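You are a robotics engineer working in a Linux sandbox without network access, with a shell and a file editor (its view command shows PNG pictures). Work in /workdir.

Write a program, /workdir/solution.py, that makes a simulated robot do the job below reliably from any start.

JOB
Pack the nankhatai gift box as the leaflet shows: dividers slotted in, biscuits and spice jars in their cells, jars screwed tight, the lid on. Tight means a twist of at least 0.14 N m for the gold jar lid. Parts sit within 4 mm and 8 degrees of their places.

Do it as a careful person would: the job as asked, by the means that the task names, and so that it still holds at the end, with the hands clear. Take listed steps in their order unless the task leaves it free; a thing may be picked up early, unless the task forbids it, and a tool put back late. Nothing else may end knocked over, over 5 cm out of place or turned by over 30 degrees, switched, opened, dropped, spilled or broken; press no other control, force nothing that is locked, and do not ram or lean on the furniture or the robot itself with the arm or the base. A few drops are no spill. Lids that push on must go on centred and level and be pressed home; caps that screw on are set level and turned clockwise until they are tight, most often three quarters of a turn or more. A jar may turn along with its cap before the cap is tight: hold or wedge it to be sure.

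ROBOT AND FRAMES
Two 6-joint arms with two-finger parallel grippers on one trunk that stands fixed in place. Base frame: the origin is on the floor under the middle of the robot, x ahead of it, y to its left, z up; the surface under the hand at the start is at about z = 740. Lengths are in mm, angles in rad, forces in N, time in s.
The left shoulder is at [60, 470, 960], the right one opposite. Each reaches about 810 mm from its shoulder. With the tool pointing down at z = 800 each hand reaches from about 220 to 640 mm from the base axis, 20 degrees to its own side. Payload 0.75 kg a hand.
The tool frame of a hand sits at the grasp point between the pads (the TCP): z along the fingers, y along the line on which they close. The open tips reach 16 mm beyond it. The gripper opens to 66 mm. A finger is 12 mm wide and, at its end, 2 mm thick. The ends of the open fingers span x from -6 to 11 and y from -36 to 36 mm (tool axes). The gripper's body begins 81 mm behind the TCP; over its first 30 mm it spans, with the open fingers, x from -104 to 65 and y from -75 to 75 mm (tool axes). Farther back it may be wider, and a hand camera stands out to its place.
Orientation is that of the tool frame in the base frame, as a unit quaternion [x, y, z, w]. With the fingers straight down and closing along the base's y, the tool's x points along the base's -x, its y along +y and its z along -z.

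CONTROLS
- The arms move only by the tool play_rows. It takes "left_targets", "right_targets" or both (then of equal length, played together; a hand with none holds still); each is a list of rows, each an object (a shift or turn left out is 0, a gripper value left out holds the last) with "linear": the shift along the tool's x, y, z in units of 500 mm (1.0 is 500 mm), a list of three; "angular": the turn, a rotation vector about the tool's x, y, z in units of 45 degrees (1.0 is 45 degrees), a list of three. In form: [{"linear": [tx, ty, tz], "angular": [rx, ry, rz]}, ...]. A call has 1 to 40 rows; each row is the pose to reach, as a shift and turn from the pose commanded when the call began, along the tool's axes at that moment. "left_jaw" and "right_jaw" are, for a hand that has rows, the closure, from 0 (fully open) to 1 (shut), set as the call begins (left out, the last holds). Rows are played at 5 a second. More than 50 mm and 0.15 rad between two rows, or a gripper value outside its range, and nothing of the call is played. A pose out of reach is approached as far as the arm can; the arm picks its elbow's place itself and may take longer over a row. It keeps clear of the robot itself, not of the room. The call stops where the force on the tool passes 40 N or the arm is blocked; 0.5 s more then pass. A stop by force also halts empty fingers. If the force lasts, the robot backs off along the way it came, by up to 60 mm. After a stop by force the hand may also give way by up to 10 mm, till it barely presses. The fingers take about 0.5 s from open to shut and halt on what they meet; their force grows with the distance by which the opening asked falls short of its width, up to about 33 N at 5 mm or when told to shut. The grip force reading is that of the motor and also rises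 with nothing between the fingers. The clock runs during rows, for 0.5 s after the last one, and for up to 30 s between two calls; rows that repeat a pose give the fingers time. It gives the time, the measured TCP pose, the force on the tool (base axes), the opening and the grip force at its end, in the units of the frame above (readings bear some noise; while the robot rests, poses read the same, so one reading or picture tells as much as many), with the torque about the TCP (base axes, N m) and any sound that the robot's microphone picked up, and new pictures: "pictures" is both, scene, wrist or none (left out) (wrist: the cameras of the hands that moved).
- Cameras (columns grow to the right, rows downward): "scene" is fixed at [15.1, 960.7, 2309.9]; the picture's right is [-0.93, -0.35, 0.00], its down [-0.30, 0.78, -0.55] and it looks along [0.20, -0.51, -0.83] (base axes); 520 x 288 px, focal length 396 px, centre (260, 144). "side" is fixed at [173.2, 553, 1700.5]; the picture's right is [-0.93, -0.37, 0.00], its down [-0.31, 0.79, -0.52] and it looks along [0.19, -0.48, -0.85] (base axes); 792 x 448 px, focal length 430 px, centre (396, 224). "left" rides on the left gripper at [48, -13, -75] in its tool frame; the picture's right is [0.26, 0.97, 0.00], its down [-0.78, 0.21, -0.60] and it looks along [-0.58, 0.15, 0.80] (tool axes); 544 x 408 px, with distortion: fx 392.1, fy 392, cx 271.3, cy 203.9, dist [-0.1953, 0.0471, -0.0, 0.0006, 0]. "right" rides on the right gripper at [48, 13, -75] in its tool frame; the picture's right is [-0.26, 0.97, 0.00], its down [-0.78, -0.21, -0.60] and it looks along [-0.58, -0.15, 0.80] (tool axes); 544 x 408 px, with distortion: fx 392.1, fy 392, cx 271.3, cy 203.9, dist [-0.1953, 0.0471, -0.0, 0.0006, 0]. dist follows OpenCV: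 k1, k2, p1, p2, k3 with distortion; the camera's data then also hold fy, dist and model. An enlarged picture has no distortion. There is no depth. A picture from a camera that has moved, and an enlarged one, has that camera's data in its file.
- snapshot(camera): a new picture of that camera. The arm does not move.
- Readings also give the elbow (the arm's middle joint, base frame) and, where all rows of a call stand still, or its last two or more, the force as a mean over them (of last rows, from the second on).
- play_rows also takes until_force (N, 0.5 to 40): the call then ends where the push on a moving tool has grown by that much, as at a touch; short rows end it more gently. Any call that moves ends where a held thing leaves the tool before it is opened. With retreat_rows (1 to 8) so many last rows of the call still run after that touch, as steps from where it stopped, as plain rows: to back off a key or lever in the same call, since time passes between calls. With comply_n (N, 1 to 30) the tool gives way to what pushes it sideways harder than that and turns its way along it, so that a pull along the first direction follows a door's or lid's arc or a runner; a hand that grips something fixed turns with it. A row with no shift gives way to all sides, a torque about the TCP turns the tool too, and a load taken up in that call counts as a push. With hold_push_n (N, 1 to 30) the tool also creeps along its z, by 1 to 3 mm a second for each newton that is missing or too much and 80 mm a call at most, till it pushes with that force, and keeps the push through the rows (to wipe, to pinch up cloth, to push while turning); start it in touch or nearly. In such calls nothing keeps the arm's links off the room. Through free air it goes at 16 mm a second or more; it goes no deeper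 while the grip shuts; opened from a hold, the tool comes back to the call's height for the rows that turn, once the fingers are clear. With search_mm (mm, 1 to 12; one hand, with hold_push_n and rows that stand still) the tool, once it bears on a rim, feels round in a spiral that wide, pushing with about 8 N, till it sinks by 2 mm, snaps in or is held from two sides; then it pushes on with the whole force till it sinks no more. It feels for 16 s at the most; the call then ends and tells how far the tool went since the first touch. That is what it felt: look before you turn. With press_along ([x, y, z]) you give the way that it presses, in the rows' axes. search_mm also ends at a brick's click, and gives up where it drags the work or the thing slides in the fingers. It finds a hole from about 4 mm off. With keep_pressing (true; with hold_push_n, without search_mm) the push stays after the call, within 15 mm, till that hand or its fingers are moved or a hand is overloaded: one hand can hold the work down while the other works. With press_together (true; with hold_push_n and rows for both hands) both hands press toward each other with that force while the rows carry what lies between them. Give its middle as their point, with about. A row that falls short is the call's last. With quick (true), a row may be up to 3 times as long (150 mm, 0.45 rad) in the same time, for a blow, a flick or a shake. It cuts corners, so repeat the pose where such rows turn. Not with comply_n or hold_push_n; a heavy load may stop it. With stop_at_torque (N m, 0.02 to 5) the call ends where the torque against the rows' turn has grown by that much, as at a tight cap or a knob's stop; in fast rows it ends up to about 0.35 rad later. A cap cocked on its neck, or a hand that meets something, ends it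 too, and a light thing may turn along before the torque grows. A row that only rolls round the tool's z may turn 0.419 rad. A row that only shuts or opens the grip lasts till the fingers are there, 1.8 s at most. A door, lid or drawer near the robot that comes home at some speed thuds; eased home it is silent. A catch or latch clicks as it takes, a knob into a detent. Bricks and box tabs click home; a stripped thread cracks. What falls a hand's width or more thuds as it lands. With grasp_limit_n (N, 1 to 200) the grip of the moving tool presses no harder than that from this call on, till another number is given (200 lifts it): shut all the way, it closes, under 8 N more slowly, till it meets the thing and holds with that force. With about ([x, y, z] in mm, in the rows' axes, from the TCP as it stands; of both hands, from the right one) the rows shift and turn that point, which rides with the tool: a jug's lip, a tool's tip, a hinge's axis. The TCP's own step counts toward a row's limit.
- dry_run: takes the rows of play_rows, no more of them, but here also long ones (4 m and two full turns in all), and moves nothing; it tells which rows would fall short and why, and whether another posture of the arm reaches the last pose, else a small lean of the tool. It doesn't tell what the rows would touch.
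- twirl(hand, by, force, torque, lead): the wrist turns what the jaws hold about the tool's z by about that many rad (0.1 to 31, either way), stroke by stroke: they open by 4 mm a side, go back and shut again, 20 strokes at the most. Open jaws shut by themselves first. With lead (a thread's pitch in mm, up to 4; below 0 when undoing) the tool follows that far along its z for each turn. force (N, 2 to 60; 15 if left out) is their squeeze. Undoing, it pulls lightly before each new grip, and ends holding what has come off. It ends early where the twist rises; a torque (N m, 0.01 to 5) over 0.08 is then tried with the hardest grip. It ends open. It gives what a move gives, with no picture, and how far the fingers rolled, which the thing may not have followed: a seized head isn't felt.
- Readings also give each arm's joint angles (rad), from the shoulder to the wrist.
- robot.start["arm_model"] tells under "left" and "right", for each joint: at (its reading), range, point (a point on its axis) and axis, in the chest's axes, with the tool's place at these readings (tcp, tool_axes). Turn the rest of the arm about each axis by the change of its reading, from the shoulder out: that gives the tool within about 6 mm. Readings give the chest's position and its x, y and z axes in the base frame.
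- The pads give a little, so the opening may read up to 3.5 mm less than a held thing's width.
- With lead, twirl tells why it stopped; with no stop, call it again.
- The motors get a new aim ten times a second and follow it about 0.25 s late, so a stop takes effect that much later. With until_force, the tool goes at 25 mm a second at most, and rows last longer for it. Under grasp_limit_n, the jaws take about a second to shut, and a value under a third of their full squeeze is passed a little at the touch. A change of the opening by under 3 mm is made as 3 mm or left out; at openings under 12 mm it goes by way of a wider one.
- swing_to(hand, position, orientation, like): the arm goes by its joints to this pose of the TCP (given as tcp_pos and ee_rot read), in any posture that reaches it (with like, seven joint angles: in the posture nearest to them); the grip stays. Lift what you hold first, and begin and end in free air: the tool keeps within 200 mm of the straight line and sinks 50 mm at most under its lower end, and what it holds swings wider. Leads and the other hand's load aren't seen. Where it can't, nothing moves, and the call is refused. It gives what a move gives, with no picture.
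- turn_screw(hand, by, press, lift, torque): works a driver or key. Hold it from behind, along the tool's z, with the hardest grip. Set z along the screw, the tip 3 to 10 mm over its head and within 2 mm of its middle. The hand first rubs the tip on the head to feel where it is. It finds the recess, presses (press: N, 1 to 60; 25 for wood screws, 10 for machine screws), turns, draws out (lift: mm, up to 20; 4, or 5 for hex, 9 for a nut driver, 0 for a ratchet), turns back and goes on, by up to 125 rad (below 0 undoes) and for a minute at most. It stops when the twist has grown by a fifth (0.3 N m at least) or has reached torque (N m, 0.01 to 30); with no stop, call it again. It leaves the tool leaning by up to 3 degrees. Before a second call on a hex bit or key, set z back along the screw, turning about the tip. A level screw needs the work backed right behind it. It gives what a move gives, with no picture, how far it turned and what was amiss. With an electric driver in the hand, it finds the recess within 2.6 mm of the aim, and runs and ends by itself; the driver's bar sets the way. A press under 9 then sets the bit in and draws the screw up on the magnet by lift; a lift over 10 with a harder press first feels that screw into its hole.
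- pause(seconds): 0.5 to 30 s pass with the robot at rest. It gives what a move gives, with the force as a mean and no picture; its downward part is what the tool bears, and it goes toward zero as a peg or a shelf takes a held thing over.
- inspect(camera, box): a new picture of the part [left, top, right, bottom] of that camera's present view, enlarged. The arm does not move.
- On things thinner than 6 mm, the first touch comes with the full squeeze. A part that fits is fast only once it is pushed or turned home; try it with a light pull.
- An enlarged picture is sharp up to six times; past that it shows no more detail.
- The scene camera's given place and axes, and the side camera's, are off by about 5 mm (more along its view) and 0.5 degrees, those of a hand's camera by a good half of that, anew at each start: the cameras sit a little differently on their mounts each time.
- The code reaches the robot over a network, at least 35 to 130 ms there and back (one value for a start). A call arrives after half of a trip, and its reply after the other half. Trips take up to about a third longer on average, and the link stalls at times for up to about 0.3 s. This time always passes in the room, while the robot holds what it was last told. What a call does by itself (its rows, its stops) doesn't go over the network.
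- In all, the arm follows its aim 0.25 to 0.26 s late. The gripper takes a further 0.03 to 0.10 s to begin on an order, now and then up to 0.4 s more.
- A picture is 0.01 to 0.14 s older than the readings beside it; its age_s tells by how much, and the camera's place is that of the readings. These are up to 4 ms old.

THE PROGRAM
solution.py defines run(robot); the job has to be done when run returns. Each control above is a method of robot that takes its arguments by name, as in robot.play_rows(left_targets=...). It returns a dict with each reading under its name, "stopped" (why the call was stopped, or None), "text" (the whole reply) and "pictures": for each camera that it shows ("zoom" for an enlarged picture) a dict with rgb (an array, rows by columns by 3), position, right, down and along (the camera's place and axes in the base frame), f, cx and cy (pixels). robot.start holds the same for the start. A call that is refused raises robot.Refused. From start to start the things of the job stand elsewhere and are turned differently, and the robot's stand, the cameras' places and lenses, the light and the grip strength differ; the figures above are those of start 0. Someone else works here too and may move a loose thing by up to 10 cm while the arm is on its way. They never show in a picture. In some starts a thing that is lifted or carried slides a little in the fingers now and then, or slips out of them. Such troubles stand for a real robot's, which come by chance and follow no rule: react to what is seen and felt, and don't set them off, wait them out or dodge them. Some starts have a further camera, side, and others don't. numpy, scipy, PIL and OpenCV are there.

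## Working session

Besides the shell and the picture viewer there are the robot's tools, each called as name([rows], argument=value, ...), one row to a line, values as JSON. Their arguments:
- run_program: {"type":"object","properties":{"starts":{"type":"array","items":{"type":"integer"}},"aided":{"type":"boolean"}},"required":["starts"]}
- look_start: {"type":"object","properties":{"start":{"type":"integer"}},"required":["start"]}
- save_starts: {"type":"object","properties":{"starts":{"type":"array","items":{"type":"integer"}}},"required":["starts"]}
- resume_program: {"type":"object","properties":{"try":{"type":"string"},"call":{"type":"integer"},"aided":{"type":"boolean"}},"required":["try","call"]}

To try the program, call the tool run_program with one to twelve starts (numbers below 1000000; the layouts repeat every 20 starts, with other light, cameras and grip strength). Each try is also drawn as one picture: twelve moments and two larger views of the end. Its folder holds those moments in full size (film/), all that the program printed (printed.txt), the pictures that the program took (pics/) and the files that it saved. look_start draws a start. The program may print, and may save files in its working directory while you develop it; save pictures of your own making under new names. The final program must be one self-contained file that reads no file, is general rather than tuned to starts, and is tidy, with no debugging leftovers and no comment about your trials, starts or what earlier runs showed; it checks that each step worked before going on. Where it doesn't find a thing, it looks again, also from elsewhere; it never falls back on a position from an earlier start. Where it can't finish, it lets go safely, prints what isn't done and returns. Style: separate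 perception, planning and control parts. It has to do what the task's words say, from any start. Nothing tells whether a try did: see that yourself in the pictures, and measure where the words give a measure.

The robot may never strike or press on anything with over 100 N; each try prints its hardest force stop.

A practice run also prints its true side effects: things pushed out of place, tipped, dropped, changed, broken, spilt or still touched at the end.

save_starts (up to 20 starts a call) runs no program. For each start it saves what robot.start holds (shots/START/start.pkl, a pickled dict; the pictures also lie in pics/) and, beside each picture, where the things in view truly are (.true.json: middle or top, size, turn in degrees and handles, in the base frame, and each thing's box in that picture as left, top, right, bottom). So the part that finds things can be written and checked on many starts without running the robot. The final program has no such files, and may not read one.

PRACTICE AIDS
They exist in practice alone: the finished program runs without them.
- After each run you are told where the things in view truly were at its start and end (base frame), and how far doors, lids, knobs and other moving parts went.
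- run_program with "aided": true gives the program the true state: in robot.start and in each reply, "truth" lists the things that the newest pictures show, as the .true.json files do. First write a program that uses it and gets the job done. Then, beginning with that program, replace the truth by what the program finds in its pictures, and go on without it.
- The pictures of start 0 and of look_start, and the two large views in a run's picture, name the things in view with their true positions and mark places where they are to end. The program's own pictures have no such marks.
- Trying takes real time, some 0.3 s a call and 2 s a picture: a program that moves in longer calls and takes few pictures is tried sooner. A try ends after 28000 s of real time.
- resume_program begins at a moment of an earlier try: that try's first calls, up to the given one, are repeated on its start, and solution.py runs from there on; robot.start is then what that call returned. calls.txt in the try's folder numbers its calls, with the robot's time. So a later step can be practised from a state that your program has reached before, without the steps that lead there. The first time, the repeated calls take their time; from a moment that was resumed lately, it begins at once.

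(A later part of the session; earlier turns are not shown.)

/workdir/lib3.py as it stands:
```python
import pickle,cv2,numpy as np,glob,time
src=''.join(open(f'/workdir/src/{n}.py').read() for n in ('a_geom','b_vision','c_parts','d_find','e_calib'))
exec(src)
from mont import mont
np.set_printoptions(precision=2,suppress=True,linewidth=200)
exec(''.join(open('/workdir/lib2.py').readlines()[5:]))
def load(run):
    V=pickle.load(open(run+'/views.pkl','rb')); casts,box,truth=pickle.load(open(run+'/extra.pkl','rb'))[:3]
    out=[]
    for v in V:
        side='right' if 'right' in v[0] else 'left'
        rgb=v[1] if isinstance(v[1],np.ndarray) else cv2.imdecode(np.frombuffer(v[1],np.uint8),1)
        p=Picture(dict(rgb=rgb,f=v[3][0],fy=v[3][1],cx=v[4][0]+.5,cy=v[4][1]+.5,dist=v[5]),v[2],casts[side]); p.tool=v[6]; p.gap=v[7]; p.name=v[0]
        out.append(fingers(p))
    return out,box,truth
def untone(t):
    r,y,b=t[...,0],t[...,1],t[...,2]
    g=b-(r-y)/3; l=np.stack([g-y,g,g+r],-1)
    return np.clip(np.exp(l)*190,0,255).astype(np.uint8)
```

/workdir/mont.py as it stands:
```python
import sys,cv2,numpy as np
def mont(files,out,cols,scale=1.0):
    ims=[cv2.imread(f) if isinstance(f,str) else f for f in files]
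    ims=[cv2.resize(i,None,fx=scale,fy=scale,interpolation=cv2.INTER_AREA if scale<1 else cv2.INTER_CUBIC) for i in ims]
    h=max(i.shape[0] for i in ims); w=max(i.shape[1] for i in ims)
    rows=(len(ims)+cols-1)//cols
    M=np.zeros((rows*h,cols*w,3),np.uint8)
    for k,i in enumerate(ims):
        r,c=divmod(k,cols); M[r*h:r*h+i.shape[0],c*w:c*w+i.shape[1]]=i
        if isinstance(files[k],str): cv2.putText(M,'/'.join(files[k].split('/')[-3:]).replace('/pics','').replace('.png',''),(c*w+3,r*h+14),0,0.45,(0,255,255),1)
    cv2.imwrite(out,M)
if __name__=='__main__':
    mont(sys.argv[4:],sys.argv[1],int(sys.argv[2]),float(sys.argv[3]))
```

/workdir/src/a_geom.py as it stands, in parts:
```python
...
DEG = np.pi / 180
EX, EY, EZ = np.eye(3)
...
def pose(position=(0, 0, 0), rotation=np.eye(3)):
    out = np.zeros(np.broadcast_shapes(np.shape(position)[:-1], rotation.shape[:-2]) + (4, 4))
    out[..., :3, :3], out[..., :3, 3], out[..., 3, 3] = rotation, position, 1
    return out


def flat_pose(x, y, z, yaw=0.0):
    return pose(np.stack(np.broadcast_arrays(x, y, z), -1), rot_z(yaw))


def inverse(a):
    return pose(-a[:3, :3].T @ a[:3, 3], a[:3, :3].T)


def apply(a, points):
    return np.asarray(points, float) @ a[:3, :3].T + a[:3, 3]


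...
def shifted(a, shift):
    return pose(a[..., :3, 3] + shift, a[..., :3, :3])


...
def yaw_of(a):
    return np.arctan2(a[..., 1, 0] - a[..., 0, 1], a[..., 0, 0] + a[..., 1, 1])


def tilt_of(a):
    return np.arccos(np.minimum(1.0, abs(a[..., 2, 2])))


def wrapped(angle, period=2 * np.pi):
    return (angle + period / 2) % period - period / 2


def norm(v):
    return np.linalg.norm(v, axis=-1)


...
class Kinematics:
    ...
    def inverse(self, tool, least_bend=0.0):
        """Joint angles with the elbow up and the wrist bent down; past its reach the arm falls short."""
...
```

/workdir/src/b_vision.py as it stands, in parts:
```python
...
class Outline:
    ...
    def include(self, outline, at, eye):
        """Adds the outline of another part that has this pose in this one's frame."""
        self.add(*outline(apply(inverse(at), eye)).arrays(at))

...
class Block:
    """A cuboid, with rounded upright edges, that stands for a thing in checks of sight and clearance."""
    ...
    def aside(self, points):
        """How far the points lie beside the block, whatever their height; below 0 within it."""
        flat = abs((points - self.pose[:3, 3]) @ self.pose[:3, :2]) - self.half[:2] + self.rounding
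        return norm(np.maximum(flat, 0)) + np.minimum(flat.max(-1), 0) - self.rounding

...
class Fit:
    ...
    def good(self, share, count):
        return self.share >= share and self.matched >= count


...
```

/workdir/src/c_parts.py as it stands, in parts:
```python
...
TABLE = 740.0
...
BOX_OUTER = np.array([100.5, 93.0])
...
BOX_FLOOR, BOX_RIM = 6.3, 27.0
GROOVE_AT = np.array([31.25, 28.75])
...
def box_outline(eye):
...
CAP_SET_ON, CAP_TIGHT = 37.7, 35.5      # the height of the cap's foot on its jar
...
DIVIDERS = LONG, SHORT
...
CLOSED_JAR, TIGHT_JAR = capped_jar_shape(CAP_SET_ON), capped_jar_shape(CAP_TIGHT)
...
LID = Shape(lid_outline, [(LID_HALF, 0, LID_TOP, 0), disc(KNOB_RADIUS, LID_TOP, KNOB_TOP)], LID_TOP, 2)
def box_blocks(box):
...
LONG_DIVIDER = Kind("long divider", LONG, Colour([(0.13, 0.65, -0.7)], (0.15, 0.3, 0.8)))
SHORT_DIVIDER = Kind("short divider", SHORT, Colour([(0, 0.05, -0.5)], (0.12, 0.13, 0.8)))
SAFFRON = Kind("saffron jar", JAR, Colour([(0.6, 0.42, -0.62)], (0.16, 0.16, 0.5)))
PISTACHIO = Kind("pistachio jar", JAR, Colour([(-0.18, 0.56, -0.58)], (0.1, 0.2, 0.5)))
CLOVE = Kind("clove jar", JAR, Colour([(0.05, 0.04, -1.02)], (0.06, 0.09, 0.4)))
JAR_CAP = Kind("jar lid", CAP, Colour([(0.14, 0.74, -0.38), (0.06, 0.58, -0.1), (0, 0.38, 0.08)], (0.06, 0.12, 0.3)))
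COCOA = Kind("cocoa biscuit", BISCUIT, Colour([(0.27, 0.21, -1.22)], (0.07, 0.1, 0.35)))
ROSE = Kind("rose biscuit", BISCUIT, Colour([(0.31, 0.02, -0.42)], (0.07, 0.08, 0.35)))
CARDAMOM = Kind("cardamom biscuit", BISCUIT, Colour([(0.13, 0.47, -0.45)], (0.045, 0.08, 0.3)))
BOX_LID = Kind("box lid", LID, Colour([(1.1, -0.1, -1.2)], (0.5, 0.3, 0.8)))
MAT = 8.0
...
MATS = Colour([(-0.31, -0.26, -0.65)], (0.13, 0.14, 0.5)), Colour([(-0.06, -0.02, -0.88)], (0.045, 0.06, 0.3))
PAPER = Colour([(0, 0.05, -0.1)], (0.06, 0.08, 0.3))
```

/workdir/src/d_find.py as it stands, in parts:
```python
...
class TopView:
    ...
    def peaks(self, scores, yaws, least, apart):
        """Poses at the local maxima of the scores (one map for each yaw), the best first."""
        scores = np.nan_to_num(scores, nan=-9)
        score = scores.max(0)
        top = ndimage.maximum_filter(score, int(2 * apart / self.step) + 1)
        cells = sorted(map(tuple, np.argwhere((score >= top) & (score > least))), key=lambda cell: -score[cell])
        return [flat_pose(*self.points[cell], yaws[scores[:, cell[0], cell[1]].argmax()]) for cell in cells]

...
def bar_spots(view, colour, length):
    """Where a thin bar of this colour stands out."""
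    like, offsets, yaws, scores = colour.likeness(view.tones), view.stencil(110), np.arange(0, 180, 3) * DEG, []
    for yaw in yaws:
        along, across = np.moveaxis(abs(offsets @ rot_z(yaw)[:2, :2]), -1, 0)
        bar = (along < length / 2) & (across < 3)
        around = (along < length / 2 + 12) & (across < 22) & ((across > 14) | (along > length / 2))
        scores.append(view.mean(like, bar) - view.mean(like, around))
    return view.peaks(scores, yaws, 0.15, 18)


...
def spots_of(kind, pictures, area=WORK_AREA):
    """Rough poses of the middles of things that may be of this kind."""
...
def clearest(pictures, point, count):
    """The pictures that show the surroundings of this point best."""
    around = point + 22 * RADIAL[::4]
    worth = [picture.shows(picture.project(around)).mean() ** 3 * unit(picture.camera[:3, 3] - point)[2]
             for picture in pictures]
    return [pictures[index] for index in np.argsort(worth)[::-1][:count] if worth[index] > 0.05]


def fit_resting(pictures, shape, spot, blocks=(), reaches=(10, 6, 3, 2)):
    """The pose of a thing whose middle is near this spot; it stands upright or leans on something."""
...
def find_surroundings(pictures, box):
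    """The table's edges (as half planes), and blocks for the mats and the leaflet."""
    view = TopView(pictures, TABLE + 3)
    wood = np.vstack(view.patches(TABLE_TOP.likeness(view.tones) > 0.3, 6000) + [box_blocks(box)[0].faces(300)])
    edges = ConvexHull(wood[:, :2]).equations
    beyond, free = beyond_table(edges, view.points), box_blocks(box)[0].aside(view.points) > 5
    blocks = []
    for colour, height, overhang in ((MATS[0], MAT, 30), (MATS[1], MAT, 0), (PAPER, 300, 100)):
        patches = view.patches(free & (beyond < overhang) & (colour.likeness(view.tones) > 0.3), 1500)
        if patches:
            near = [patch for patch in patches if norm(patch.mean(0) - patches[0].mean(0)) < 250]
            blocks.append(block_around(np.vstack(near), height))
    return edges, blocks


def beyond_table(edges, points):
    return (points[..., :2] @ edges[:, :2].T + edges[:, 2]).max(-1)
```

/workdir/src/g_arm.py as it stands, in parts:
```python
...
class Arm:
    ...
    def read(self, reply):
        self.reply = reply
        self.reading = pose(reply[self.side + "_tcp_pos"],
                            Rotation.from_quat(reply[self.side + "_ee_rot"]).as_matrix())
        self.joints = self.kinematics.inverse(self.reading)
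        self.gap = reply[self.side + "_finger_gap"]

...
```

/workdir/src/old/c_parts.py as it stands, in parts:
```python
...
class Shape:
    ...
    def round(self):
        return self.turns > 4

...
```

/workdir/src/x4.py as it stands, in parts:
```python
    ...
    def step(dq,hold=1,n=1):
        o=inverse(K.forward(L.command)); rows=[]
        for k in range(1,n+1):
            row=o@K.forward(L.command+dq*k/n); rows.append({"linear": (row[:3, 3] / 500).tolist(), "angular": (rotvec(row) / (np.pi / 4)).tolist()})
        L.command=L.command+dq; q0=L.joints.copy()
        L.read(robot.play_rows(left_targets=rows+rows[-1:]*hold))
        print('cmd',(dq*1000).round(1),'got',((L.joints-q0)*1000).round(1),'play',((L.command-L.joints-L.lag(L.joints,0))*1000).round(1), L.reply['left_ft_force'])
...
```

View /workdir/v/m1.png

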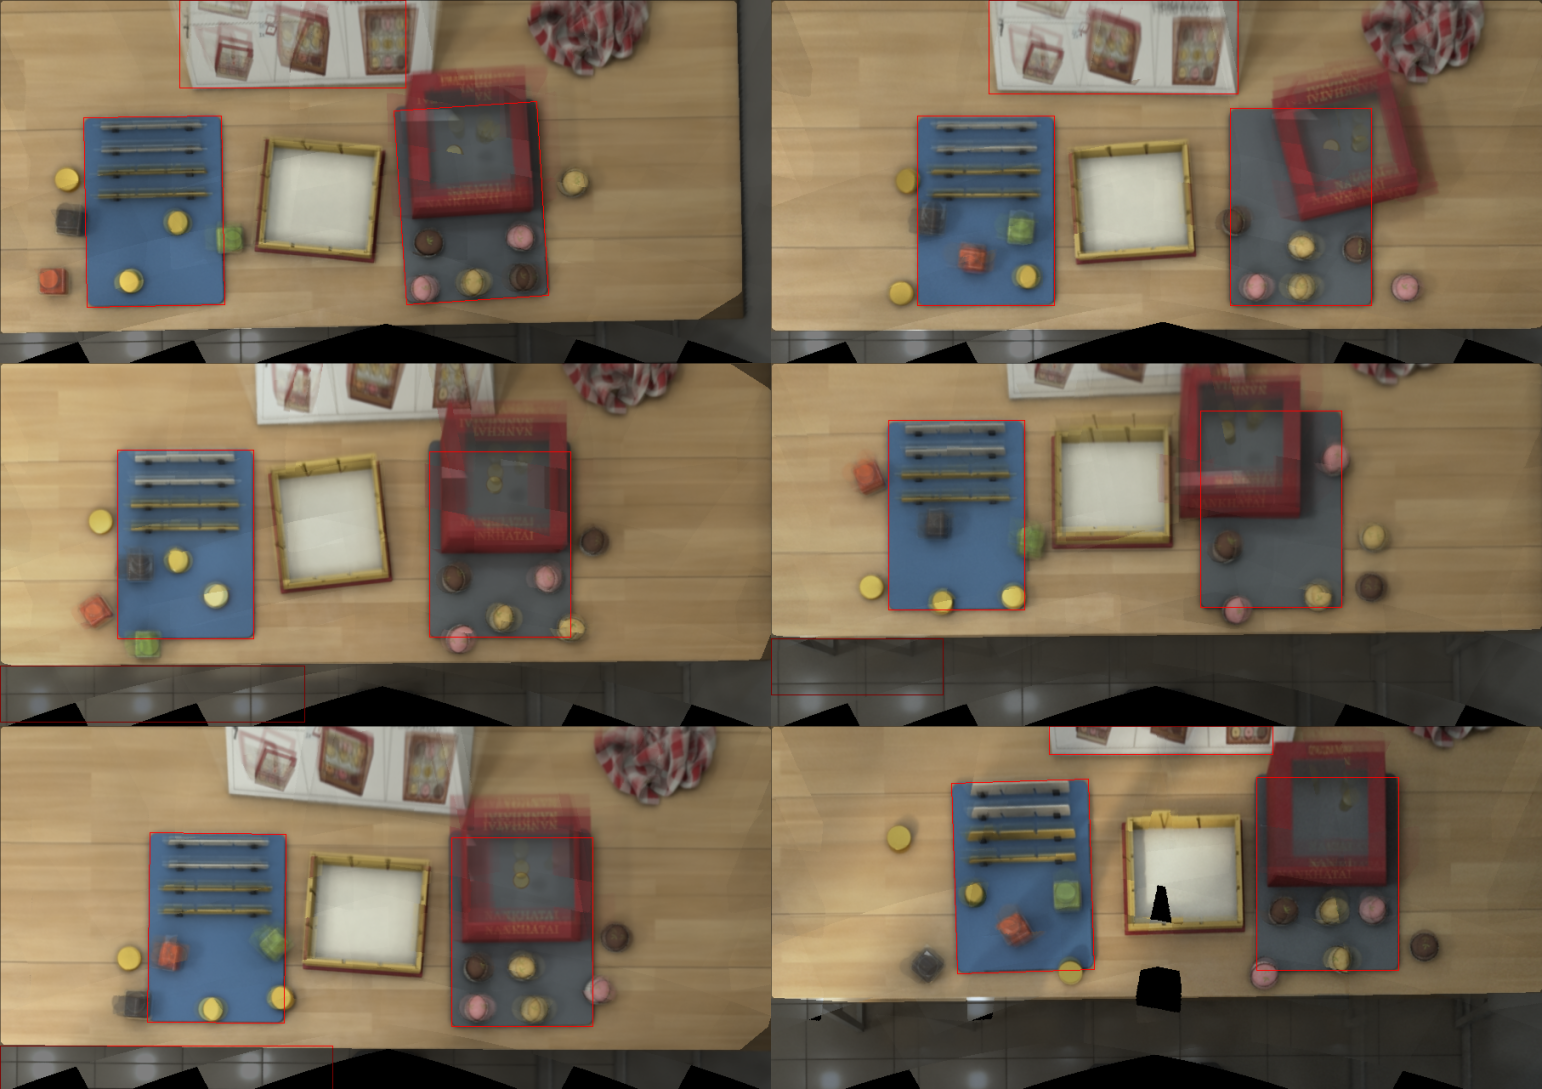

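```bash
cd /workdir; python3 - <<'EOF'
import json,numpy as np
c=json.load(open('start0/pics/000_side.json')); 
P=np.array(c['position']); R=np.array([c['right'],c['down'],c['along']])
def ray(u,v): return np.array([(u-c['cx'])/c['f'],(v-c['cy'])/c['f'],1])@R
def hit(u,v,p0,n): r=ray(u,v); return P+r*((p0-P)@n)/(r@n)
b=hit(231,270,np.array([0,0,740]),np.array([0,0,1])); t=hit(133,181,b,np.array([0,1,0])); print(b,t,np.degrees(np.arctan2(t[0]-b[0],t[2]-b[2])))
EOF
cat > src/f_scene.py <<'EOF'


# =============================================================================
# Perception: what is known of the table, and what the leaflet asks for
# =============================================================================

@dataclass(eq=False)
class Step:
    """One step of the leaflet. place is the part's pose in the box; a cap's steps name their jar's."""
    name: str
    kind: Kind = None
    place: np.ndarray = None
    jar: "Step" = None


def leaflet():
    def packing(kind, x, y, yaw=0.0):
        return Step(f"{kind.name} in its place", kind, flat_pose(x, y, BOX_FLOOR, yaw))

    columns, row = (-62.5, 0.0, 62.5), 57.5
    dividers = [packing(LONG_DIVIDER, 0, side * GROOVE_AT[1]) for side in (1, -1)]
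    dividers += [packing(SHORT_DIVIDER, side * GROOVE_AT[0], 0, np.pi / 2) for side in (1, -1)]
    jars = [packing(kind, x, 0) for kind, x in zip((SAFFRON, PISTACHIO, CLOVE), columns)]
    caps = [Step(f"lid on the {jar.kind.name}", JAR_CAP, shifted(jar.place, CAP_SET_ON * EZ), jar) for jar in jars]
    twists = [Step(f"{cap.jar.kind.name} screwed tight", None, cap.place, cap.jar) for cap in caps]
    biscuits = [packing(kind, x, side * row) for side in (1, -1)
                for kind, x in zip((COCOA, ROSE, CARDAMOM)[::side], columns)]
    return dividers + jars + caps + twists + biscuits + [packing(BOX_LID, 0, 0)]


STEPS = leaflet()
KINDS = [BOX_LID] + list(dict.fromkeys(step.kind for step in STEPS[:-1] if step.kind))


@dataclass(eq=False)
class Thing:
    kind: Kind
    pose: np.ndarray
    packed: Step = None     # the step that it has fulfilled
    shape: Shape = None     # a jar's shape tells how far its lid has come

    def __post_init__(self):
        self.shape = self.shape or self.kind.shape

    @property
    def middle(self):
        return apply(self.pose, self.shape.middle * EZ)

    def blocks(self):
        return self.shape.blocks(self.pose)

    def covers(self, point, margin=0.0):
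        return self.blocks()[0].aside(point) < margin


class Scene:
    """The box, the parts and what else stands on the table."""
    TABLE_BLOCK = Block(pose((600, 0, TABLE - 100)), np.array([600.0, 1200, 100]))
    UNKNOWN = Block(pose((600, 0, TABLE)), np.array([600.0, 1200, 85]))

    def __init__(self):
        self.box = None
        self.things = []
        self.edges, self.fixtures = None, [self.UNKNOWN]

    def obstacles(self, *without):
        blocks = [block for thing in self.things if thing not in without for block in thing.blocks()]
        return [self.TABLE_BLOCK] + self.fixtures + blocks + ([] if self.box is None else box_blocks(self.box))

    def loose(self, kind=None):
        return [thing for thing in self.things if not thing.packed and kind in (None, thing.kind)]

    def packed(self):
        return [thing for thing in self.things if thing.packed]

    def packed_for(self, step):
        return next((thing for thing in self.things if thing.packed is step), None)

    def is_done(self, step):
        thing = self.packed_for(step.jar or step)
        wanted = (CLOSED_JAR, TIGHT_JAR) if step.kind else (TIGHT_JAR,)
        return thing is not None and (not step.jar or thing.shape in wanted)

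    def to_do(self):
        return [step for step in STEPS if not self.is_done(step)]

    def missing(self, kind):
        """How many things of this kind are neither known nor used up."""
        known = [thing for thing in self.things
                 if thing.kind is kind or kind is JAR_CAP and thing.shape in (CLOSED_JAR, TIGHT_JAR)]
        return sum(step.kind is kind for step in STEPS) - len(known)

    def in_box(self, thing):
        return inverse(self.box) @ thing.pose

    def is_inside(self, thing):
        return np.all(abs(self.in_box(thing)[:2, 3]) < BOX_OUTER)

    def place_for(self, step):
        """Where the step's part belongs, in the box's frame; a cap follows its jar."""
        jar = step.jar and self.packed_for(step.jar)
        return flat_pose(*self.in_box(jar)[:2, 3], step.place[2, 3]) if jar else step.place

    def move_box(self, seen):
        """Takes the box, with all that is in it, to where it has been seen."""
        box = flat_pose(*seen[:2, 3], TABLE, yaw_of(self.box) + wrapped(yaw_of(seen) - yaw_of(self.box), np.pi))
        for thing in self.things:
            if thing.packed or self.is_inside(thing):
                thing.pose = box @ self.in_box(thing)
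        self.box = box

    def screens(self, *without):
        """What may hide an edge from a camera. Dividers are too thin to matter to anything far behind them."""
        return [block for thing in self.things if thing not in without and thing.shape is not LID
                and thing.shape not in DIVIDERS for block in thing.blocks()]

    def screens_near(self, thing):
        near = [other for other in self.things if other is not thing and other.shape is not LID
                and other.covers(thing.middle, 120)]
        walls_too = box_blocks(self.box)[1:] if thing.shape is not LID else []
        return [block for other in near for block in other.blocks()] + walls_too

    def outline(self, eye):
        """The outline of the box with the dividers that are in it."""
        out = box_outline(eye)
        for thing in self.packed():
            if thing.shape in DIVIDERS:
                out.include(thing.shape.outline, thing.packed.place, eye)
        return out

    def is_vacant(self, point):
        tall = [block for block in self.fixtures if block.half[2] > MAT]
        return (beyond_table(self.edges, point) < 0 and all(block.aside(point) > 0 for block in tall)
                and not any(thing.covers(point, 8) for thing in self.things))

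    def take_stock(self, pictures):
        """Finds the parts that are neither packed nor known already."""
        for kind in KINDS:
            if not self.missing(kind):
                continue
            spots = [spot for spot in spots_of(kind, pictures) if self.is_vacant(spot[:3, 3])]
            fits = [fit_resting(clearest(pictures, spot[:3, 3], 4), kind.shape, spot, self.screens())
                    for spot in spots[:self.missing(kind) + (1 if kind.shape.turns > 2 else 4)]]
            if kind.shape.turns == 2:
                fits.sort(key=lambda fit: -fit.merit)
            for fit in fits:
                thing = Thing(kind, fit.pose)
                if self.missing(kind) and fit.good(0.4, 20) and self.is_vacant(thing.middle):
                    self.things.append(thing)
EOF
python3 - <<'EOF'
s=open('/workdir/src/d_find.py').read()
s=s.replace("((MATS[0], MAT, 30), (MATS[1], MAT, 0), (PAPER, 300, 100))","((MATS[0], MAT, 30), (MATS[1], MAT, 0), (PAPER, 300, -10))")
s=s.replace("    return view.peaks(scores, yaws, 0.15, 18)","    return view.peaks(scores, yaws, 0.15, 12)")
open('/workdir/src/d_find.py','w').write(s)
s=open('/workdir/lib3.py').read()
s=s.replace("'d_find','e_calib'","'d_find','e_calib','f_scene'")
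open('/workdir/lib3.py','w').write(s)
EOF
cat > t35.py <<'EOF'
from lib3 import *
import sys
RUNS=sys.argv[1:] or ['023_start27','023_start32','023_start36','023_start38','023_start39','022_start24']
for r in RUNS:
    P,box,truth=load('runs/'+r); S=[p for p in P if 'survey' in p.name]; t0=time.time()
    sc=Scene(); sc.box=box; sc.edges,sc.fixtures=find_surroundings(S,box); sc.take_stock(S)
    out=[]
    for t in sc.things:
        T=[x for x in truth if all(w in x['name'] for w in t.kind.name.split()) and ('lid' in x['name'])==('lid' in t.kind.name)]
        x=min(T,key=lambda x:norm(x['centre'][:2]-t.middle[:2])) if T else None
        d=t.middle[:2]-x['centre'][:2] if x else [99,99]
        out.append('%s(%d,%d z%d T%d)'%(t.kind.name[:5],*d,t.pose[2,3]-740,tilt_of(t.pose)/DEG))
    print(r,len(sc.things),round(time.time()-t0),[np.r_[b.pose[:2,3],b.half[:2]].round() for b in sc.fixtures][2:],' '.join(out))
EOF
python3 t35.py
```

```text
[716.24573301 278.81672651 740.        ] [ 809.63820878  278.81672651 1055.41109623] 16.493896349186436
023_start27 17 20 [array([736., 164., 200.,  72.])] box l(3,8 z7 T0) long (-7,7 z7 T0) long (-7,8 z6 T0) short(-7,10 z7 T0) short(-7,9 z6 T0) saffr(-11,4 z1 T0) pista(-5,2 z6 T14) clove(-11,9 z5 T10) jar l(-88,-185 z7 T0) jar l(-11,8 z0 T0) jar l(-191,-103 z9 T0) cocoa(1,6 z2 T0) cocoa(4,4 z6 T0) rose (5,6 z7 T6) rose (1,4 z9 T6) carda(2,4 z8 T4) carda(7,8 z-2 T0)
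023_start32 17 21 [array([731.,  75., 218.,  76.])] box l(-5,0 z7 T2) long (-8,0 z9 T0) long (-7,0 z7 T0) short(-6,0 z6 T0) short(-7,0 z7 T0) saffr(-8,0 z9 T0) pista(-7,0 z7 T0) clove(-8,0 z9 T0) jar l(18,-224 z8 T0) jar l(-9,0 z0 T0) jar l(187,-11 z3 T10) cocoa(-7,0 z8 T0) cocoa(-6,0 z4 T0) rose (-7,0 z0 T6) rose (-6,0 z9 T7) carda(-6,0 z9 T0) carda(-6,0 z8 T6)
023_start36 17 19 [array([760.,  68., 162.,  48.])] box l(-1,2 z8 T0) long (-4,3 z6 T0) long (-4,3 z7 T0) short(-4,3 z7 T0) short(-4,3 z6 T0) saffr(-5,1 z0 T0) pista(-9,1 z6 T16) clove(-5,2 z8 T0) jar l(-136,-202 z7 T0) jar l(-5,2 z0 T0) jar l(-76,-134 z8 T0) cocoa(-1,1 z6 T0) cocoa(-1,2 z0 T0) rose (-5,1 z7 T17) rose (-1,2 z10 T0) carda(-1,1 z10 T0) carda(-1,1 z7 T0)
023_start38 17 19 [array([783., 111., 152.,  24.])] box l(2,2 z-7 T7) long (-3,3 z4 T0) long (-2,4 z3 T0) short(-3,4 z5 T0) short(-2,4 z4 T0) saffr(-5,5 z1 T6) pista(-3,-1 z6 T16) clove(-6,2 z11 T12) jar l(4,-123 z8 T0) jar l(-4,1 z8 T0) jar l(22,127 z0 T0) cocoa(2,0 z1 T0) cocoa(1,1 z0 T0) rose (2,2 z6 T0) rose (0,0 z1 T12) carda(0,1 z8 T7) carda(1,1 z-1 T0)
023_start39 17 21 [array([737.,  64., 218.,  70.])] box l(3,-2 z8 T0) long (8,-3 z6 T0) long (8,-2 z7 T0) short(8,-3 z7 T0) short(9,-4 z5 T0) saffr(8,-2 z9 T0) pista(6,-2 z8 T0) clove(8,2 z6 T12) jar l(-61,-272 z7 T0) jar l(9,-2 z0 T0) jar l(-81,-149 z8 T0) cocoa(3,-1 z7 T0) cocoa(2,-2 z0 T0) rose (2,-3 z6 T12) rose (3,-1 z9 T0) carda(3,0 z8 T5) carda(3,0 z8 T6)
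022_start24 17 18 [array([789.,  -9., 196.,  18.])] box l(1,5 z8 T0) long (-4,4 z9 T0) long (-2,5 z6 T0) short(-3,5 z7 T0) short(-3,5 z8 T0) saffr(-3,3 z10 T0) pista(-3,4 z10 T0) clove(-4,2 z1 T0) jar l(-103,-130 z9 T0) jar l(0,4 z-4 T5) jar l(-238,-298 z8 T16) cocoa(0,4 z6 T0) cocoa(1,3 z0 T5) rose (-1,2 z5 T9) rose (1,4 z7 T7) carda(0,3 z7 T6) carda(0,4 z9 T6)
```

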